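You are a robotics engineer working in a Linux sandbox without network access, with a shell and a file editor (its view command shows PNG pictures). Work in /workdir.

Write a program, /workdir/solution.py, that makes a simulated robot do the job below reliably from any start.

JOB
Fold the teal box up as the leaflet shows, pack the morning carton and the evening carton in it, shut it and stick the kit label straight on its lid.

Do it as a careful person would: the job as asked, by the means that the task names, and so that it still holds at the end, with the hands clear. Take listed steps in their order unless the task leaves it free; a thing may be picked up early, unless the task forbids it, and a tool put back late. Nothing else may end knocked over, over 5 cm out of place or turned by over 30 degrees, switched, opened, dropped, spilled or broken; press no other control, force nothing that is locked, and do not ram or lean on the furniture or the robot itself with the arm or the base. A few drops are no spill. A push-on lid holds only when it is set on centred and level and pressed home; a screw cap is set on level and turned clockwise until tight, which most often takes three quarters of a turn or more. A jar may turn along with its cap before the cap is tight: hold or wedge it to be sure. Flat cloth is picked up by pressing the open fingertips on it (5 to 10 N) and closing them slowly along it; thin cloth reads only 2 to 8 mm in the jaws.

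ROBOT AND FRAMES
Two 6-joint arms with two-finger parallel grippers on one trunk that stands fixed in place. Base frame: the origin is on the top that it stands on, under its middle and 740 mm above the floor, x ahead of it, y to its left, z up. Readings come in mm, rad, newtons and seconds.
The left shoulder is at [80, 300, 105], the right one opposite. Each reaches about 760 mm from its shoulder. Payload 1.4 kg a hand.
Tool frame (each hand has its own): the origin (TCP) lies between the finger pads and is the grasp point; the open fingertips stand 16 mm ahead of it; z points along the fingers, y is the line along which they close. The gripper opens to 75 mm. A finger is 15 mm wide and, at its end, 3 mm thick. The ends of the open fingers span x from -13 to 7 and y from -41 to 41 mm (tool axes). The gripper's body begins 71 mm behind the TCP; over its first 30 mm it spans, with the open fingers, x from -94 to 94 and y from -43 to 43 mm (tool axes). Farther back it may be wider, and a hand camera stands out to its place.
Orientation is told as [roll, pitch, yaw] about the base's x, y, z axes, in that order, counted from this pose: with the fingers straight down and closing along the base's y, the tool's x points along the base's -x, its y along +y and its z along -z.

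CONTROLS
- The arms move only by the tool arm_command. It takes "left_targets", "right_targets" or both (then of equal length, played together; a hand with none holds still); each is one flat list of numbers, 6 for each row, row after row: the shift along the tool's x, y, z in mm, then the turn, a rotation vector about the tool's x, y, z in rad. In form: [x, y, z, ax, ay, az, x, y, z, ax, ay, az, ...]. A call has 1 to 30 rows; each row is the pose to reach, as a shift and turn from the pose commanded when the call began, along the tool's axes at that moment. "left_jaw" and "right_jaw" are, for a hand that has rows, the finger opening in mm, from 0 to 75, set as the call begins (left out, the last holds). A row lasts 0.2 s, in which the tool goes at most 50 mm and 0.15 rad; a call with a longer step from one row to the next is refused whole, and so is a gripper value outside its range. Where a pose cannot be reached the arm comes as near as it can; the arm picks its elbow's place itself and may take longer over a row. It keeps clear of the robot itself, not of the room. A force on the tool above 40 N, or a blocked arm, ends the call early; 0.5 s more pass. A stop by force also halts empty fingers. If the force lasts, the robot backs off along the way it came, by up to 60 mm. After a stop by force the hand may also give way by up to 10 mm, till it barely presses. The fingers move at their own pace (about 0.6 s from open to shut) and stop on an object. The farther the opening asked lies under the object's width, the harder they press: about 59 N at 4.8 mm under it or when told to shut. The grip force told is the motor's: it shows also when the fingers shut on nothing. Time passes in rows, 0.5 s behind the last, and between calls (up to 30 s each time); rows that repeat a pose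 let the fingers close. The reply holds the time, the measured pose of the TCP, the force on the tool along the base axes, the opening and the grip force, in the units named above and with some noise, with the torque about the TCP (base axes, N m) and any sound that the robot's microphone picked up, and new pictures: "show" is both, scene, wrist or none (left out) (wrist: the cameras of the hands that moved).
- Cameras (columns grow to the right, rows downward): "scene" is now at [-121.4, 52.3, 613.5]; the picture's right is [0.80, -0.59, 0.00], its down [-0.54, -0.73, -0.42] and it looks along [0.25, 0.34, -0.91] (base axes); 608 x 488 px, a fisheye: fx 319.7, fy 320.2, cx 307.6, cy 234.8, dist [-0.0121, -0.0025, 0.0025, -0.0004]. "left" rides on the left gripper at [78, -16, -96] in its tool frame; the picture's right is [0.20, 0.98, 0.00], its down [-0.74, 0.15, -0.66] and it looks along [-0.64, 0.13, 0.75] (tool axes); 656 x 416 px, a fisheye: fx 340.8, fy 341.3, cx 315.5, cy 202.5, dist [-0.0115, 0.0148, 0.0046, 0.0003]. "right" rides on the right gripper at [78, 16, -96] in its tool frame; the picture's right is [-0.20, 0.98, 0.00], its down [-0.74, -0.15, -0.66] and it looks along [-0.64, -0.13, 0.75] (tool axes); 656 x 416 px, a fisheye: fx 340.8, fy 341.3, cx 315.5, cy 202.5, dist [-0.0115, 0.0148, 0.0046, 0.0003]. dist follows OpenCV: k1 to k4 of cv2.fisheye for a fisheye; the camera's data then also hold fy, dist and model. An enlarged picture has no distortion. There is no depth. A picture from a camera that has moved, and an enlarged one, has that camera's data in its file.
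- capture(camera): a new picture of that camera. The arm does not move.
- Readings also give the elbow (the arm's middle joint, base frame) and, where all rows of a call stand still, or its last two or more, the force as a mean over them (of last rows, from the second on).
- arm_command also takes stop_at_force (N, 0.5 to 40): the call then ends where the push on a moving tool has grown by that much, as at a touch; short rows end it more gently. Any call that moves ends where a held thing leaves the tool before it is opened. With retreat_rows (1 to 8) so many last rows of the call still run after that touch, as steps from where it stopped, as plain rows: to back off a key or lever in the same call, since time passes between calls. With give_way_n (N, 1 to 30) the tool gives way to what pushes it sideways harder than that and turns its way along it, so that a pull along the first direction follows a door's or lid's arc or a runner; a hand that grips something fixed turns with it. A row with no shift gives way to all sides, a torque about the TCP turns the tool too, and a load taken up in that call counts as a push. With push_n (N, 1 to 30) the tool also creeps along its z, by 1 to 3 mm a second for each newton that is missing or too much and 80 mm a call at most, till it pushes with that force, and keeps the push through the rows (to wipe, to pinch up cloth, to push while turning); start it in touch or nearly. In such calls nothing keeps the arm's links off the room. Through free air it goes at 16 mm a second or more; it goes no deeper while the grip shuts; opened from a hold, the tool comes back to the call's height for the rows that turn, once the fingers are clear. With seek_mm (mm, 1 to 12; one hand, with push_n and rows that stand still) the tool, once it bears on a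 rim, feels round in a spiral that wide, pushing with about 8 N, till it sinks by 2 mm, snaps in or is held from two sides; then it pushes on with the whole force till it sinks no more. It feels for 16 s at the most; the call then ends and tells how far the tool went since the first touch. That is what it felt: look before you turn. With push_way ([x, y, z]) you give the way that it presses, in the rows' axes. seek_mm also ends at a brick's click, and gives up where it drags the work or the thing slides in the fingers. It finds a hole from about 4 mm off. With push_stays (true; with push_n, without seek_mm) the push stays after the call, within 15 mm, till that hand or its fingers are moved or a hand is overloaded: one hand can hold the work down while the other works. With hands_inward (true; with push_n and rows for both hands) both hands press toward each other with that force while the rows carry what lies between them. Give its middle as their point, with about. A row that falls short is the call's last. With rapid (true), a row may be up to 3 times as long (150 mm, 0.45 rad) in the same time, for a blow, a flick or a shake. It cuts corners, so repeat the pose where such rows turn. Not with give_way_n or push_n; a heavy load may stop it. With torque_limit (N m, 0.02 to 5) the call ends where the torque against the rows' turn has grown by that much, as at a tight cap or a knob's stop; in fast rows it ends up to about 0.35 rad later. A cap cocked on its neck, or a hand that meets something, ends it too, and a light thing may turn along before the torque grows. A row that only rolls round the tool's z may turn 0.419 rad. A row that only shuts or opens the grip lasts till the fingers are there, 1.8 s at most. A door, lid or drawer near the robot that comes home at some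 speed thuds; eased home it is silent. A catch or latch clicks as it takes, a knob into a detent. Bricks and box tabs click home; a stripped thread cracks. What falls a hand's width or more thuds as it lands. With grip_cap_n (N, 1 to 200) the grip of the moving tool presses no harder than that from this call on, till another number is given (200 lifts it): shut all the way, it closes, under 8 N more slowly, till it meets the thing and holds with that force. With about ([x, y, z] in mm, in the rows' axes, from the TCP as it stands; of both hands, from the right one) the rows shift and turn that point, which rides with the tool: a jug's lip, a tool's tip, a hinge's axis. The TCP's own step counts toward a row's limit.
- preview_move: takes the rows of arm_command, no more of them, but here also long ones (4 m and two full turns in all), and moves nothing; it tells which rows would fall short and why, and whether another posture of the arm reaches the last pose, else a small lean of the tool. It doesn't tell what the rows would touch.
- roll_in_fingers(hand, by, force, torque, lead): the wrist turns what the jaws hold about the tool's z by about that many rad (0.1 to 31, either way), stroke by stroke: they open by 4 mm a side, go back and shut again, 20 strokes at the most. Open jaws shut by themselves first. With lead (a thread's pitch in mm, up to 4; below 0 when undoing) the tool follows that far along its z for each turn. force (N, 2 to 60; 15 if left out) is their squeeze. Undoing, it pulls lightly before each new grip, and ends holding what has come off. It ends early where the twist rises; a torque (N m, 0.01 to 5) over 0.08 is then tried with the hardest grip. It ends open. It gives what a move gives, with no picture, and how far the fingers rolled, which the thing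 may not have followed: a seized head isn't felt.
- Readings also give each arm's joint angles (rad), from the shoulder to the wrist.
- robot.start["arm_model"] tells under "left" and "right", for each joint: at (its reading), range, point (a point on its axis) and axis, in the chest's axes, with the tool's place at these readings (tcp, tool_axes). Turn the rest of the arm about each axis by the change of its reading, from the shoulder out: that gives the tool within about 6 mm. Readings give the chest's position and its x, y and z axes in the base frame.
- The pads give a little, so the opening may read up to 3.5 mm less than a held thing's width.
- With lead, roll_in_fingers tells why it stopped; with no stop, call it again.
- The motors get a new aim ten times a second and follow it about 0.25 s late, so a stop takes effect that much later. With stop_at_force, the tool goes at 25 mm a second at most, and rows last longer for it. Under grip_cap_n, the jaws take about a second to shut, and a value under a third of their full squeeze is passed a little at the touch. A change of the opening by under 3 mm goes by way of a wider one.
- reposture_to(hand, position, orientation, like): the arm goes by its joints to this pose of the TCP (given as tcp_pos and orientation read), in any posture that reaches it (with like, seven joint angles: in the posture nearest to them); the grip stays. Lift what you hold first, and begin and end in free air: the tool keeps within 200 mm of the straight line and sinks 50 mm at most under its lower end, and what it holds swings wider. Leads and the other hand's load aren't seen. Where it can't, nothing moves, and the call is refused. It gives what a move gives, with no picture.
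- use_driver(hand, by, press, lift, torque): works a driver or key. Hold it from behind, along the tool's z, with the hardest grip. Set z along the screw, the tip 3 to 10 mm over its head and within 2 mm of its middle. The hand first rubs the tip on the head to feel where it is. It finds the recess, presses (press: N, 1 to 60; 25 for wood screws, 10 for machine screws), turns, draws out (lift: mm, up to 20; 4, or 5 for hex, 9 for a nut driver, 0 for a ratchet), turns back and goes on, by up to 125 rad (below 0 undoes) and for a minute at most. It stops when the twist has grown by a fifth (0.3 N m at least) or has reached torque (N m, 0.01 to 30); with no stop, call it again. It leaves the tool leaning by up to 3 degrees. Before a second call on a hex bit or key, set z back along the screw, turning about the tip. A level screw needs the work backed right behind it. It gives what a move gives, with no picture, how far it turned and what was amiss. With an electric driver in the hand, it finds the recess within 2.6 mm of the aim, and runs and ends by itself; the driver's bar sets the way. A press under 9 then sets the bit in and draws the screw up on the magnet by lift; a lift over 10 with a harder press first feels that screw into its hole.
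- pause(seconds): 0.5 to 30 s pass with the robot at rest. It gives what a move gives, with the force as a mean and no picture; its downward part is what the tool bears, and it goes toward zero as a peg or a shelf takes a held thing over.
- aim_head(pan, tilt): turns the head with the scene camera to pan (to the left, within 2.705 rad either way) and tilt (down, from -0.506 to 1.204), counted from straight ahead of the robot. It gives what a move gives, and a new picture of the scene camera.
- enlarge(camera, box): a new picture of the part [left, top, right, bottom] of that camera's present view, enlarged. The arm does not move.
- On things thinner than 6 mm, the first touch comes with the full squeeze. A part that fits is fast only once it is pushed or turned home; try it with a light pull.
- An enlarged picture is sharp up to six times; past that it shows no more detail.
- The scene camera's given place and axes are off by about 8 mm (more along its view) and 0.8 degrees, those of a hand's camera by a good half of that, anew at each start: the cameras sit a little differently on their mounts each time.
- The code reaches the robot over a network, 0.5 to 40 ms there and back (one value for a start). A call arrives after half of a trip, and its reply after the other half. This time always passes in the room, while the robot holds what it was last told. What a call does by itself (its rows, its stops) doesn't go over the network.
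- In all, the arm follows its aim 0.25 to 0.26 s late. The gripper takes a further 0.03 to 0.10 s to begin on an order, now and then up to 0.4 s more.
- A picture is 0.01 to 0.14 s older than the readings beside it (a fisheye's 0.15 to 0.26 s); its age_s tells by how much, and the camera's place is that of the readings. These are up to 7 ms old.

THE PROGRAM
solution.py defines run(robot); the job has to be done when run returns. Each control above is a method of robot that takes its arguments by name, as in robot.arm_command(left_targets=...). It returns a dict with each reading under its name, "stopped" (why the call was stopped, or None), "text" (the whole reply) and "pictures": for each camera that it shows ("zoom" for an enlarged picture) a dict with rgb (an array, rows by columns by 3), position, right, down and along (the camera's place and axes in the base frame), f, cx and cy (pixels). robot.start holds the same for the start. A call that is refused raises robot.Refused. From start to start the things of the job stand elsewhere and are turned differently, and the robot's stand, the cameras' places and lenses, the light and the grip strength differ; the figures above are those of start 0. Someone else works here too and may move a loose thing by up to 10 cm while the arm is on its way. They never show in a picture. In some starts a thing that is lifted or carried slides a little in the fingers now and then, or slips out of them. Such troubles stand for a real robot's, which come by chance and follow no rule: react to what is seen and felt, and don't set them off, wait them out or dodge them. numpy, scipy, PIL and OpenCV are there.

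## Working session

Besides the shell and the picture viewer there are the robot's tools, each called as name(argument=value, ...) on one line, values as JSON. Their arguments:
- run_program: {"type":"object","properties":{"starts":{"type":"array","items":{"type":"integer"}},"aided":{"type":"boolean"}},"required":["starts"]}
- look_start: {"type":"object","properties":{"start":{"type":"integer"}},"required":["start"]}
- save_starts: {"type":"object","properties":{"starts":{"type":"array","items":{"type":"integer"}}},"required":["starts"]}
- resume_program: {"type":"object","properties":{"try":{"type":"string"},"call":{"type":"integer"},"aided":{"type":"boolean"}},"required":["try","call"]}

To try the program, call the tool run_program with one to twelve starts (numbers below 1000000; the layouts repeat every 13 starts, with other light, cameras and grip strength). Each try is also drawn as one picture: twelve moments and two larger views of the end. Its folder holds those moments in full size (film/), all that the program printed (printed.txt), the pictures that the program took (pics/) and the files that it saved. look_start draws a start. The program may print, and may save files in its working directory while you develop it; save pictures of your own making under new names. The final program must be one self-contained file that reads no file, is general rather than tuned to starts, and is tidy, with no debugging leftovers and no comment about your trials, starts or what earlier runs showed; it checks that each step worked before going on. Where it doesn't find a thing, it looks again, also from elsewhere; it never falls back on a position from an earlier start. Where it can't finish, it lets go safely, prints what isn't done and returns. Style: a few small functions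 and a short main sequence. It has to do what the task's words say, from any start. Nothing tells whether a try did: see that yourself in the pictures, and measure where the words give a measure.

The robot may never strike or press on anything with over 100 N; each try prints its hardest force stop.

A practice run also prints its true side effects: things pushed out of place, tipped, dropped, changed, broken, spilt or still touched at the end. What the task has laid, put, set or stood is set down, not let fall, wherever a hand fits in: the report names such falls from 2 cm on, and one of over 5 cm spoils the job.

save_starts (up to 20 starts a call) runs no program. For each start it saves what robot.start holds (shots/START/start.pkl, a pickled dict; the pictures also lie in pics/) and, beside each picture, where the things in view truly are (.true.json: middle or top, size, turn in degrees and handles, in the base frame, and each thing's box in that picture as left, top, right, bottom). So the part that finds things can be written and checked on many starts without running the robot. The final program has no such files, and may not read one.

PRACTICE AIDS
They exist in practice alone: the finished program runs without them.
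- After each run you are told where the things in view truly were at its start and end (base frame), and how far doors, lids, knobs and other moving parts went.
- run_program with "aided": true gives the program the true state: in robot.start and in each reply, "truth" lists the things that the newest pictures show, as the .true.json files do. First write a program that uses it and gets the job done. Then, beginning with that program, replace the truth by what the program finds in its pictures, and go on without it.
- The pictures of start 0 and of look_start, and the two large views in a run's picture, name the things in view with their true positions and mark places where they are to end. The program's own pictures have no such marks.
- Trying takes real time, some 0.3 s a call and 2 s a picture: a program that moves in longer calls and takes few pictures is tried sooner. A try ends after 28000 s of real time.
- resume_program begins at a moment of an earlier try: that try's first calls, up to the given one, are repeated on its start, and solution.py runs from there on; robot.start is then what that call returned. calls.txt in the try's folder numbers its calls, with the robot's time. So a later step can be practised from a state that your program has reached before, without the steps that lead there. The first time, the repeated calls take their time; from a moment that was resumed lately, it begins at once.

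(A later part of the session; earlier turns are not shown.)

```bash
cd /workdir; ls; wc -l dev/*.py
```

```text
dev
dev_v1
pics
runs
shots
solution.py
start0
    40 dev/ana.py
    75 dev/box.py
    18 dev/build.py
    65 dev/cal.py
     7 dev/calls.py
     8 dev/ed.py
    78 dev/fake.py
  1811 dev/final.py
   102 dev/find.py
   190 dev/fold.py
    56 dev/geo.py
   202 dev/kin.py
    83 dev/lab.py
   106 dev/label.py
   122 dev/lay.py
    80 dev/lid.py
   164 dev/main.py
    26 dev/mont.py
    62 dev/pack.py
    99 dev/plan.py
    22 dev/q1.py
   254 dev/rig.py
    29 dev/rig0.py
   219 dev/see.py
     6 dev/show.py
   117 dev/side.py
    10 dev/tf.py
    35 dev/v1.py
    10 dev/v2.py
    16 dev/v3.py
  1858 dev/whole.py
    43 dev/why.py
  6013 total
```

```bash
cd /workdir/dev; cat kin.py box.py
```

```text
import itertools
from functools import cached_property

import cv2
import numpy as np
from scipy.ndimage import map_coordinates, maximum_filter, median_filter
from scipy.optimize import least_squares
from scipy.spatial.transform import Rotation

# ---- Poses: 4 x 4 matrices in millimetres, singly or stacked ----

X, Y, Z = np.eye(3)
SAME = np.eye(4)


def turn(axis, angle):
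    i, j = {"x": (1, 2), "y": (2, 0), "z": (0, 1)}[axis]
    T = np.zeros((*np.shape(angle), 4, 4)) + SAME
    T[..., i, i] = T[..., j, j] = np.cos(angle)
    T[..., j, i], T[..., i, j] = np.sin(angle), -np.sin(angle)
    return T


def shift(x=0.0, y=0.0, z=0.0):
    T = np.zeros((*np.broadcast(x, y, z).shape, 4, 4)) + SAME
    T[..., 0, 3], T[..., 1, 3], T[..., 2, 3] = x, y, z
    return T


def place(x, y, yaw):
    return shift(x, y) @ turn("z", yaw)


def place_of(T):
    return np.stack([T[..., 0, 3], T[..., 1, 3], np.arctan2(T[..., 1, 0], T[..., 0, 0])], -1)


def hinged(point, axis, degrees):
    return shift(*point) @ turn(axis, np.radians(degrees)) @ shift(*np.negative(point))


def frame(R, p):
    T = np.eye(4)
    T[:3, :3], T[:3, 3] = R, p
    return T


def inverse(T):
    return np.linalg.inv(T)


def carry(T, points):
    return np.einsum("...ij,...j->...i", T[..., :3, :3], points) + T[..., :3, 3]


def length(v):
    return np.sqrt(np.einsum("...i,...i", v, v))


def unit(v):
    return v / length(v)[..., None]


def ray(flat, up, degrees):
    """The direction that has turned by so much from flat toward up."""
    return np.cos(np.radians(degrees)) * flat + np.sin(np.radians(degrees)) * up


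def aim(p, z, x):
    """The pose at p with its z along z and its x as near to x as may be."""
    y = unit(np.cross(z, x))
    return frame(np.c_[np.cross(y, unit(z)), y, unit(z)], p)


def to_row(T):
    return np.concatenate([T[..., :3, 3], Rotation.from_matrix(T[..., :3, :3]).as_rotvec()], -1)


def from_row(row):
    return frame(Rotation.from_rotvec(row[3:6]).as_matrix(), row[:3])


def between(A, B, step, swing=0.085, least=1):
    """Poses on the straight way from A, which is left out, to B."""
    row = to_row(inverse(A) @ B)
    n = int(np.ceil(max(length(row[:3]) / step, length(row[3:]) / swing, least, 1)))
    return [A @ from_row(row * (i + 1) / n) for i in range(n)]


def grid(*ranges):
    """All combinations of the values, one flat array for each range."""
    return [axis.ravel() for axis in np.meshgrid(*ranges)]


def best(options):
    return max(options, key=lambda option: option[0])


# ---- The arms' build ----

SIDE = {"left": 1.0, "right": -1.0}
DOWN = np.diag([-1.0, 1.0, -1.0])
UPPER_ARM, FOREARM, FOREARM_BEND = 264.0, np.hypot(245.0, 60.0), np.arctan2(60.0, 245.0)
WRIST, HAND, CRANK = 74.0, 166.3, 44.0
LOW = np.array([-2.0, -1.536, 0.6, -1.536, 0.035, -2.059])
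HIGH = np.array([1.85, 2.059, 3.054, 1.536, 3.107, 2.059])
STIFFNESS = np.array([80.0, 80.0, 80.0, 10.0, 10.0, 10.0])
FRICTION = np.array([0.003, 0.0105, 0.010, 0.005, 0.007, 0.006])
TIP, CORNER = (0.5, 0.0, 16.0), (5.8, 0.0, 16.0)
# Balls that cover the hand, the forearm and the upper arm: link, middle and radius.
BALLS = np.array([(4, -18, 0, -28, 26), (3, 0, 0, 0, 37), (2, 74, 0, 68, 36), (2, 12, 0, 16, 44), (4, 82, -15, -107, 18),
                  (4, -44, 0, -115, 38), *((4, x, y, -74, r) for x, r in ((-77, 24), (-11, 30)) for y in (-25, 25)),
                  *((1, x, 0, 60, 40) for x in (65, 130, 195)), (1, 0, 0, 0, 55),
                  *((0, 0, 0, z, 41) for z in (200, 150, 100, 50)), (0, 0, 0, 0, 50)], float)
HAND_BALLS, UPPER_BALLS = np.s_[..., :10, :], np.s_[..., 14:19, :]
# The same for the arms' feet and for the head's mast: middle and radius.
BODY = np.array([*((60, y, z, r) for y in (300, -300) for z, r in ((70, 64), (0, 88))), (0, 0, 15, 55),
                 *((24 - 0.31 * z, 0, z, 28) for z in range(70, 400, 30))], float)


def links(hand, q):
    """Frames of shoulder, elbow, wrist, hand root and tool at the joint angles q."""
    s, q = SIDE[hand], np.moveaxis(q, -1, 0)
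    shoulder = shift(60, 300 * s, 105) @ turn("z", -s * q[0]) @ shift(20) @ turn("y", q[1])
    elbow = shoulder @ shift(z=UPPER_ARM) @ turn("y", q[2] - np.pi / 2)
    wrist = elbow @ shift(245, 0, 60) @ turn("y", q[3])
    root = wrist @ shift(WRIST) @ turn("z", s * (q[4] - np.pi / 2))
    tool = root @ turn("x", -s * q[5]) @ (shift(HAND, 0, -CRANK) @ turn("y", np.pi / 2))
    return shoulder, elbow, wrist, root, tool


def forward(hand, q):
    return links(hand, q)[-1]


def joints(hand, T):
    """Joint angles that put the tool at T, whether or not they lie within their ranges."""
    s = SIDE[hand]
    x, y, z = np.moveaxis(carry(T, [-CRANK, 0, -HAND]) - [60, 300 * s, 105], -1, 0)
    R = turn("z", -np.arctan2(y, x)) @ T
    swing, pitch = np.arcsin(np.clip(R[..., 1, 2], -1, 1)), np.arctan2(R[..., 0, 2], R[..., 2, 2]) % (2 * np.pi) - np.pi / 2
    out, up = np.hypot(x, y) - 20 - WRIST * np.cos(pitch), z + WRIST * np.sin(pitch)
    bend = np.arccos(np.clip((out**2 + up**2 - UPPER_ARM**2 - FOREARM**2) / (2 * UPPER_ARM * FOREARM), -1, 1))
    lean = np.arctan2(out, up) - np.arctan2(FOREARM * np.sin(bend), UPPER_ARM + FOREARM * np.cos(bend))
    elbow, R = bend + FOREARM_BEND, turn("z", -swing) @ turn("y", -pitch) @ R
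    roll = np.arctan2(R[..., 1, 0], -R[..., 2, 0])
    return np.stack([-s * np.arctan2(y, x), lean, elbow, pitch - lean - elbow + np.pi / 2, np.pi / 2 + s * swing, -s * roll], -1)


def levers(hand, q):
    """How the fingertips move with each joint, in metres for a radian."""
    shoulder, elbow, wrist, root, tool = (F[..., :3, :] for F in links(hand, q))
    s, foot = SIDE[hand], shoulder[..., 3] * Z + [60, 300 * SIDE[hand], 0]
    axes = np.stack([-s * unit(foot * Z), shoulder[..., 1], elbow[..., 1], wrist[..., 1], s * root[..., 2], -s * root[..., 0]], -2)
    pivots = np.stack([foot] + [F[..., 3] for F in (shoulder, elbow, wrist, root, root)], -2)
    return 1e-3 * np.cross(axes, carry(tool, TIP)[..., None, :] - pivots)


def give(hand, q, push):
    """How far the soft joints give way when the fingertips exert a force."""
    return np.einsum("...ij,...j->...i", levers(hand, q), push) / STIFFNESS


def balls(hand, q, more=()):
    """Middles and radii of the balls that cover an arm."""
    table = np.vstack([BALLS, *more])
    middles = carry(np.stack(links(hand, q), -3)[..., table[:, 0].astype(int), :, :], table[:, 1:4] * [1, SIDE[hand], 1])
    return as_balls(middles, table[:, 4:])


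def as_balls(points, radius=0):
    return np.concatenate([points, 0 * points[..., :1] + radius], -1)


def gap(a, b):
    a, b = a[..., :, None, :], b[..., None, :, :]
    return (length(a[..., :3] - b[..., :3]) - a[..., 3] - b[..., 3]).min((-1, -2))


def body_gap(own):
    """The least gap between a hand and its own upper arm or the robot's fixed parts."""
    return np.minimum(gap(own[HAND_BALLS], own[UPPER_BALLS]), gap(own[HAND_BALLS], BODY))


def post_gap(a, posts):
    """The least gap between balls and upright posts, which are given by x, y, radius, height and taper."""
    a = a[..., None, :]
    aside = length(a[..., :2] - posts[:, :2]) - posts[:, 2] + posts[:, 4] * a[..., 2]
    return (np.maximum(aside / np.hypot(1, posts[:, 4]), a[..., 2] - posts[:, 3]) - a[..., 3]).min((-1, -2), initial=999)


def leeway(q):
    """The joints' least distance from their limits, reckoned as millimetres of room."""
    return 200 * (np.minimum(q - LOW, HIGH - q).min(-1) - 0.02)


def rpy_pose(p, rpy):
    return frame(Rotation.from_euler("xyz", rpy).as_matrix() @ DOWN, p)


def pose_rpy(T):
    return Rotation.from_matrix(T[:3, :3] @ DOWN).as_euler("xyz")
from kin import *

# ---- The box: its x points to its right side, its y to the lid; folds are angles in degrees ----

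CARD, LID_TOP = 3.0, 60.0
# Panels of the flat blank: parent, direction from the crease, distance of the crease, corners counter-clockwise.
# The middle panels give their right half alone. The base's angle is the whole box's tilt about its back edge.
MIDDLE_PANELS = {
    "base": (None, (0, 1), 51.5, [(88.2, -51.5), (88.2, 51.5)]),
    "front": ("base", (0, -1), 51.5, [(85, -110.3), (85, -51.5)]),
    "back": ("base", (0, 1), 51.5, [(85, 51.5), (85, 110.5)]),
    "lid": ("back", (0, 1), 110.5, [(76.6, 110.5), (76.6, 210)]),
    "tuck": ("lid", (0, 1), 210, [(72.8, 210), (72.8, 242.5), (71.2, 250), (66.8, 256.4), (60.4, 260.7), (52.8, 262.3)]),
}
SIDE_PANELS = {
    "outer": ("base", 88.2, [(88.2, -53), (147.3, -53), (147.3, 53), (88.2, 53)]),
    "top": ("outer", 147.3, [(147.3, -49), (154.1, -48.6), (154.1, 48.6), (147.3, 49)]),
    "inner": ("top", 154.1, [(154.1, -48.6), (210.5, -45.7), (210.5, 45.7), (154.1, 48.6)]),
    "front ear": ("front", 85, [(85, -108), (107, -106.7), (131.1, -92.5), (131.1, -58.5), (127.5, -54.8), (85, -54.8)]),
    "back ear": ("back", 85, [(85, 54.8), (127.5, 54.8), (131.1, 58.5), (131.1, 92.5), (107, 106.7), (85, 108)]),
    "wing": ("lid", 76.6, [(76.6, 112.5), (84, 113.3), (92, 117), (102, 124), (111, 133), (120, 144), (127, 155.3),
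                           (127, 186), (76.6, 203.5)]),
}


def list_panels():
    panels = {name: (parent, way, at, half + [(-x, y) for x, y in half[::-1]])
              for name, (parent, way, at, half) in MIDDLE_PANELS.items()}
    for side, s in (("right", 1), ("left", -1)):
        for name, (parent, at, corners) in SIDE_PANELS.items():
            parent = f"{side} {parent}" if parent in SIDE_PANELS else parent
            panels[f"{side} {name}"] = (parent, (s, 0), at, [(s * x, y) for x, y in corners[::s]])
    return panels


def list_rims(step=5.0):
    """Points along all panels' edges: the panel's number, the point and the edge's direction, which corners lack."""
    rims = []
    for number, (*_, corners) in enumerate(PANELS.values()):
        ring = np.c_[corners, np.zeros(len(corners))]
        for a, b in zip(ring, np.roll(ring, -1, 0)):
            n = max(1, int(length(b - a) / step))
            rims += [(number, a + t * (b - a), unit(b - a) * (t > 0)) for t in np.r_[0, (np.arange(n) + 0.5) / n]]
    return [np.array(column) for column in zip(*rims)]


def draw_blank():
    numbers = np.full((600, 600), 255, np.uint8)
    for number, (*_, corners) in enumerate(PANELS.values()):
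        cv2.fillConvexPoly(numbers, np.round(corners).astype(np.int32) + 300, number)
    return numbers


PANELS = list_panels()
BLANK = draw_blank()
RIM_PANEL, RIM_POINT, RIM_WAY = list_rims()
RIM_CORNER = ~RIM_WAY.any(1)
CREASES = np.array([shift(dx * at, dy * at, CARD / 2) @ turn("z", np.arctan2(-dx, dy)) for _, (dx, dy), at, _ in PANELS.values()])


def panel_at(points):
    x, y, _ = np.moveaxis(np.clip(np.round(points) + 300, 0, 599).astype(int), -1, 0)
    return BLANK[y, x]


def panel_frames(folds):
    """Where each panel's flat coordinates have gone."""
    frames, bends = {}, CREASES @ turn("x", np.radians([folds.get(name, 0) for name in PANELS])) @ inverse(CREASES)
    for name, bend in zip(PANELS, bends):
        frames[name] = frames.get(PANELS[name][0], SAME) @ bend
    return frames


def folded(folds, panels=RIM_PANEL, points=RIM_POINT):
    return carry(np.array(list(panel_frames(folds).values()))[panels], points)
```

```bash
cd /workdir/dev; cat see.py cal.py
```

```text
from box import *

# ---- Pictures ----

TEAL, YELLOW, PURPLE, WHITE = range(4)


def patch(left, right, low, high):
    return [(left, low), (right, low), (right, high), (left, high)]


# What the things look like from above: coloured polygons, of which the later ones cover the earlier.
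PATTERNS = {
    "blank": [(TEAL, corners) for *_, corners in PANELS.values()],
    "morning": [(YELLOW, patch(-46, 46, -22.5, 22.5)), (WHITE, patch(-43, 43, -2, 19.5))],
    "evening": [(PURPLE, patch(-46, 46, -22.5, 22.5)), (WHITE, patch(-43, 43, -2, 19.5))],
    "label": [(WHITE, patch(-30, 30, -42.5, 42.5)), (YELLOW, patch(-30, 30, 29, 42.5))],
}
TIP_MARKS = np.array([[5.7, 38.3, 15.0], [5.7, -38.3, 15.0]])


class View:
    """A picture with its lens and its camera's pose, and the balls that may stand in the way."""

    def __init__(self, picture, error=SAME, screens=np.zeros((0, 4))):
        self.lens, self.rgb, self.screens = picture, picture["rgb"], screens
        axes = np.transpose([picture["right"], picture["down"], picture["along"]])
        self.pose = frame(Rotation.from_matrix(axes).as_matrix(), picture["position"]) @ error
        self.red, self.green, self.blue = cv2.split(cv2.GaussianBlur(self.rgb.astype(np.float32), (0, 0), 0.7))
        self.teal = np.minimum(self.green, self.blue + 10) - self.red

    @cached_property
    def colours(self):
        """How surely each pixel is teal, yellow, purple and white."""
        r, g, b = self.red, self.green, self.blue
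        top, low = np.maximum(np.maximum(r, g), b) + 15, np.minimum(np.minimum(r, g), b)
        tints = [self.teal / top / 0.5, (np.minimum(r, g) - b) / top / 0.7, np.minimum(2.5 * (r - g), b - g) / top / 0.4]
        tints = np.clip(3 * np.dstack(tints) - 1, 0, 1)
        return np.dstack([tints, np.clip(3 * low / np.percentile(low, 99.7) - 1.2, 0, 1) * (1 - tints.max(2))]).astype(np.float32)

    def pixels(self, points, pose=None):
        d = carry(inverse(self.pose if pose is None else pose), points)
        if self.lens.get("model") == "fisheye":
            aside = np.maximum(length(d[..., :2]), 1e-9)
            angle = np.arctan2(aside, d[..., 2])
            scale = angle * np.polyval([*self.lens["dist"][::-1], 1], angle**2) / aside
        else:
            scale = 1 / np.maximum(d[..., 2], 1e-6)
        focus = [self.lens["f"], self.lens.get("fy", self.lens["f"])]
        return d[..., :2] * scale[..., None] * focus + [self.lens["cx"], self.lens["cy"]]

    def plan(self, image, plane, xs, ys):
        """The image as it lies in the xy plane of a frame, rows along ys."""
        uv = self.pixels(carry(plane, np.stack(np.meshgrid(xs, ys, [0]), -1)[:, :, 0])).astype(np.float32)
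        return cv2.remap(image, uv[..., 0], uv[..., 1], cv2.INTER_LINEAR)

    def screened(self, points):
        rays, middles = points - self.pose[:3, 3], self.screens[:, :3] - self.pose[:3, 3]
        along = unit(rays) @ middles.T
        return ((length(middles) ** 2 - along**2 < self.screens[:, 3] ** 2) & (along < length(rays)[..., None] + 20)).any(-1)


def outline(name):
    return np.array([(x, y, 0.0) for _, corners in PATTERNS[name] for x, y in corners])


def sample(image, uv, outside=np.nan):
    return map_coordinates(image, [uv[..., 1], uv[..., 0]], order=1, cval=outside)


def match(view, name, guess, span, angles, cell):
    """How well a thing's pattern fits, 1 at best, and where: in the plane of a guess and within a span of it."""
    used = sorted({colour for colour, _ in PATTERNS[name]})
    n, m = int((length(outline(name)).max() + 15) / cell), int(span / cell)
    steps = np.arange(-n - m, n + m + 1) * cell
    seen, found = view.plan(np.ascontiguousarray(view.colours[..., used]), guess, steps, steps), []
    for turned in turn("z", np.radians(angles)):
        filled = np.zeros((2 * n + 1, 2 * n + 1, len(used)), np.float32)
        for colour, corners in PATTERNS[name]:
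            corners = 16 * (corners @ turned[:2, :2].T / cell + n)
            cv2.fillConvexPoly(filled, corners.astype(np.int32), [float(colour == c) for c in used], shift=4)
        filled = filled.squeeze()
        rim = cv2.GaussianBlur(filled, (0, 0), 0.7) - cv2.GaussianBlur(filled, (0, 0), 5)
        _, score, _, (i, j) = cv2.minMaxLoc(cv2.matchTemplate(seen, rim / (rim * filled).sum(), cv2.TM_CCORR))
        found.append((score, guess @ shift((i - m) * cell, (j - m) * cell) @ turned))
    return best(found)


def cover(view, camera, folds, shrink=1):
    """The pixels that the box covers for a camera given in its frame."""
    covered = np.zeros(np.array(view.red.shape) // shrink, np.float32)
    for face in (0, CARD):
        uv = view.pixels(folded(folds, RIM_PANEL[RIM_CORNER], RIM_POINT[RIM_CORNER] + face * Z), camera)
        uv = (16 * np.clip(uv + 0.5, -9999, 9999) / shrink - 8).astype(np.int32)
        for corners in np.split(uv, np.flatnonzero(np.diff(RIM_PANEL[RIM_CORNER])) + 1):
            cv2.fillConvexPoly(covered, corners, 1, shift=4)
    return covered


def visible_edges(view, camera, folds):
    """The rim points on the box's outline and on its pale cut edges: panel, point, pixel, way outward, whether cut."""
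    unfold = inverse(np.array(list(panel_frames(folds).values())))
    eyes, outward = carry(unfold, camera[:3, 3]), np.cross(RIM_WAY, Z)
    facing = (unit(eyes[RIM_PANEL] - RIM_POINT) * outward).sum(1)
    cut = (facing > 0.6) & (panel_at(RIM_POINT + 1.5 * outward) == 255)
    points = RIM_POINT + np.outer(np.where(cut, 0.5, eyes[RIM_PANEL, 2] > 0), CARD * Z)
    spots = folded(folds, RIM_PANEL, points)
    uv = view.pixels(spots, camera)
    out = unit((view.pixels(folded(folds, RIM_PANEL, points + RIM_WAY), camera) - uv + 1e-9) @ [[0, 1], [-1, 0]])
    covered = cover(view, camera, folds)
    ahead, behind = (sum(sample(covered, uv + s * d * out) for d in (4, 7)) for s in (1, -1))
    flat = carry(unfold[:, None], spots) - eyes[:, None]
    share = (CARD / 2 - eyes[:, None, 2]) / (flat[..., 2] + 1e-9)
    hidden = (panel_at(eyes[:, None] + share[..., None] * flat) == np.arange(len(PANELS))[:, None]) & (share < 0.995)
    keep = (cut | (np.abs(ahead - behind) > 1.8)) & ~hidden.any(0) & ~RIM_CORNER
    keep &= ~view.screened(carry(view.pose @ inverse(camera), spots))
    return [column[keep] for column in (RIM_PANEL, points, uv, out * np.where(ahead > behind, -1, 1)[:, None], cut)]


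def find_edges(view, camera, folds, reach):
    """Those visible edges that the picture shows within reach, and the share of all that they make."""
    panels, points, uv, out, cut = visible_edges(view, camera, folds)
    steps = np.arange(-reach - 6, reach + 6.01, 0.5)
    line = uv[:, None] + steps[:, None] * out[:, None]
    teal, red, warm = (sample(image, line) for image in (view.teal, view.red, 2 * view.red - 1.7 * view.blue))
    drop = (teal[:, 4:-12] - teal[:, 12:-4]) / np.maximum(np.nanmax(teal, 1, initial=0), 30)[:, None]
    ridge = (warm[:, 8:-8] - np.maximum(warm[:, :-16], warm[:, 16:])) / (red[:, 8:-8] + 20) * 1.5
    strength, steps = np.nan_to_num(np.where(cut[:, None], ridge, drop)), steps[8:-8]
    peak = (strength - 0.2 * np.abs(steps) / reach - (np.abs(steps) > reach)).argmax(1)[:, None]
    height = np.take_along_axis(strength, peak, 1)
    weight = np.clip(strength - 0.6 * height, 0, None) * (np.abs(steps - steps[peak]) <= 2) + 1e-12
    found, uv = height[:, 0] > 0.4, uv + (weight @ steps / weight.sum(1))[:, None] * out
    return [column[found] for column in (panels, points, uv, out)], found.sum() / max(len(found), 30)


def edge_misses(view, camera, folds, edges):
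    panels, points, uv, out = edges
    return ((view.pixels(folded(folds, panels, points), camera) - uv) * out).sum(1)


def sight_blank(view, guess):
    """The camera's pose in the flat blank's frame with a weight matrix for its errors, or None."""
    blank = match(view, "blank", guess @ shift(z=CARD), 60, range(-8, 9, 2), 2.5)[1] @ shift(z=-CARD)
    camera = inverse(blank) @ view.pose

    def misses(row):
        return np.r_[edge_misses(view, camera @ from_row(row), {}, edges), 0.03 * row[:3], 6 * row[3:]]

    for reach in (20, 14, 8, 4, 3):
        edges, _ = find_edges(view, camera, {}, reach)
        if len(edges[0]) < 50:
            return None
        fit = least_squares(misses, np.zeros(6), loss="cauchy", f_scale=reach / 6, x_scale=[1] * 3 + [0.004] * 3)
        camera = camera @ from_row(fit.x)
    good = np.abs(fit.fun[:-6]) < 1.0
    if good.sum() < 50 or good.mean() < 0.7:
        return None
    J = np.array([(misses(d) - misses(-d))[:-6][good] / (2 * d.sum()) for d in np.diag([0.1] * 3 + [5e-4] * 3)])
    return camera, np.linalg.cholesky(J @ J.T / good.sum() + 1e-9 * np.eye(6)).T


def overlap(view, box):
    """A function that tells how well the box at a place and with given folds agrees with the view's teal."""
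    teal = cv2.resize(view.colours[..., TEAL], None, fx=0.25, fy=0.25, interpolation=cv2.INTER_AREA)
    free = np.ones_like(teal)
    for *middle, radius in view.screens:
        u, v = view.pixels([middle, middle + radius * view.pose[:3, 0]]) / 4
        cv2.circle(free, np.clip(u, -9999, 9999).astype(int).tolist(), int(min(length(v - u), 999)), 0.2, -1)
    worth = teal - free * (1 - teal)
    return lambda B, folds: (worth * cover(view, inverse(B) @ view.pose, folds, 4)).sum()


def rough_fit(view, box, folds, ranges):
    """The box's place near a guess and its folds within their ranges, by the area that they cover."""
    agreement = overlap(view, box)
    for size in (1, 0.5):
        for name, (low, high) in ranges.items():
            angles = np.r_[folds.get(name, 0), np.arange(low, high + 1, 5)]
            folds = best((agreement(box, {**folds, name: a}) - 0.5 * abs(a - angles[0]), {**folds, name: a}) for a in angles)[1]
        for step in np.diag([6, 6, 0.04]) * size:
            box = best((agreement(box @ place(*n * step), folds) - abs(n), box @ place(*n * step)) for n in range(-4, 5))[1]
    return box, folds


def fit_box(view, box, folds, ranges):
    """The box's place and folds in a view, and the share of its visible edges that bear them out."""
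    box, folds = rough_fit(view, box, folds, ranges)
    spreads = [6 if name in ranges else 2 if folds.get(name) else 0.2 if name == "base" else 1 for name in PANELS]

    def unpack(v):
        return box @ place(*v[:3] * [10, 10, 0.07]), {n: folds.get(n, 0) + d for n, d in zip(PANELS, v[3:] * spreads)}

    def misses(v):
        B, angles = unpack(v)
        off = edge_misses(view, inverse(B) @ view.pose, angles, edges) / (0.2 * reach)
        return np.r_[2 * v, off / (1 + off**2) ** 0.35]

    v = np.zeros(3 + len(spreads))
    for reach in (14, 8, 4, 2.5):
        B, angles = unpack(v)
        edges, share = find_edges(view, inverse(B) @ view.pose, angles, reach)
        v = least_squares(misses, v, method="lm", ftol=1e-2).x
    return *unpack(v), share


def sight_fingertips(views, camera):
    """Pixels of the two open fingertips, which alone stay dark in all of a hand's views."""
    bright, tips = np.sort([view.rgb[..., 1] for view in views], 0)[-2].astype(np.float32), []
    for mark in TIP_MARKS:
        tip, root = views[0].pixels([mark, mark + [-4, 3 * np.sign(mark[1]), -35]], camera)
        u, v = np.round(tip).astype(int)
        about = cv2.resize(bright[v - 45:v + 75, u - 60:u + 60], None, fx=4, fy=4, interpolation=cv2.INTER_CUBIC)
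        dark = about < (np.percentile(about, 5) + np.percentile(about[:100], 30)) / 2
        _, labels, stats, _ = cv2.connectedComponentsWithStats(dark.astype(np.uint8))
        rows, columns = np.nonzero(labels == 1 + stats[1:, cv2.CC_STAT_AREA].argmax())
        spots = (np.c_[columns, rows] - 1.5) / 4 + [u - 60, v - 45]
        ahead = spots @ unit(tip - root)
        tips.append(spots[ahead > ahead.max() - 1.5].mean(0))
    return np.array(tips)
from see import *

# ---- The arms' errors: joint zeros, flex of joints 2 to 5, pose of the arm's foot, pose of the camera on its mount ----

ERROR_MEAN = np.array([0] * 6 + [0.0015, 0.001, 0.01, 0.02] + [0] * 12, float)
ERROR_SPREAD = np.array([0.025] * 6 + [0.001, 0.001, 0.005, 0.008] + [3, 3, 3, 0.02, 0.02, 1e-6] + [4, 4, 7] + [0.006] * 3)


def mount(hand):
    s = SIDE[hand]
    return aim([78.3, -16.3 * s, -96.8], [-0.642, 0.134 * s, 0.755], [0.204 * s, 0.979, 0])


def gravity_torques(hand, q):
    """The rough load of the arm's own weight on each joint, in N m."""
    frames, masses, torques = links(hand, q), (1.5, 1.0, 0.47, 0.4, 0.7), np.zeros(np.shape(q))
    centres = [carry(F, c) for F, c in zip(frames, ([0, 0, 132], [122, 0, 54], [55, 0, 0], [5, 0, 0], [-40, 0, -90]))]
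    for i, F in enumerate(frames[:4]):
        lever = sum(mass * (centre - F[..., :3, 3]) for mass, centre in zip(masses[i:], centres[i:]))
        axis = F[..., 1] if i < 3 else SIDE[hand] * F[..., 2]
        torques[..., i + 1] = 9.81e-3 * (lever[..., 0] * axis[..., 1] - lever[..., 1] * axis[..., 0])
    return torques


def foot_error(hand, errors):
    foot = shift(60, 300 * SIDE[hand], 64)
    return foot @ from_row(errors[10:16]) @ inverse(foot)


def joint_errors(hand, errors, q, exerted=0):
    return errors[:6] + np.r_[0, errors[6:10], 0] * (gravity_torques(hand, q) - exerted)


def true_pose(hand, errors, q, exerted=0):
    return foot_error(hand, errors) @ forward(hand, q + joint_errors(hand, errors, q, exerted))


def true_joints(hand, errors, T):
    """The joint readings with which the tool truly is at T."""
    bent = joints(hand, inverse(foot_error(hand, errors)) @ T)
    return bent - joint_errors(hand, errors, bent - errors[:6])


def fit_errors(sights, tips, blank):
    """Errors of both arms and the blank's place that explain what the hands saw, and what is left unexplained.

    For each hand, sights lists (joints, camera pose in the blank's frame, weights) and tips is (view, fingertip pixels).
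    """
    n, stacks = len(ERROR_MEAN), {hand: [np.array(column) for column in zip(*sights[hand])] for hand in SIDE}

    def unpack(v):
        errors = {hand: ERROR_MEAN + ERROR_SPREAD * v[i * n:(i + 1) * n] for i, hand in enumerate(SIDE)}
        return errors, blank @ place(*v[2 * n:] * [30, 30, 0.1])

    def misses(v):
        (errors, B), parts = unpack(v), [v]
        for hand, (q, seen, weights) in stacks.items():
            camera, (view, pixels) = mount(hand) @ from_row(errors[hand][16:]), tips[hand]
            off = to_row(inverse(B @ seen) @ true_pose(hand, errors[hand], q) @ camera)
            parts += [(weights @ off[..., None]).ravel() / 0.3, (view.pixels(TIP_MARKS, camera) - pixels).ravel() / 0.7]
        return np.concatenate(parts)

    fit = least_squares(misses, np.zeros(2 * n + 3), method="lm", ftol=1e-3)
    fit = least_squares(misses, fit.x, loss="cauchy", f_scale=4, ftol=1e-3)
    return *unpack(fit.x), 1.5 * np.median(np.abs(fit.fun[len(fit.x):]))
```

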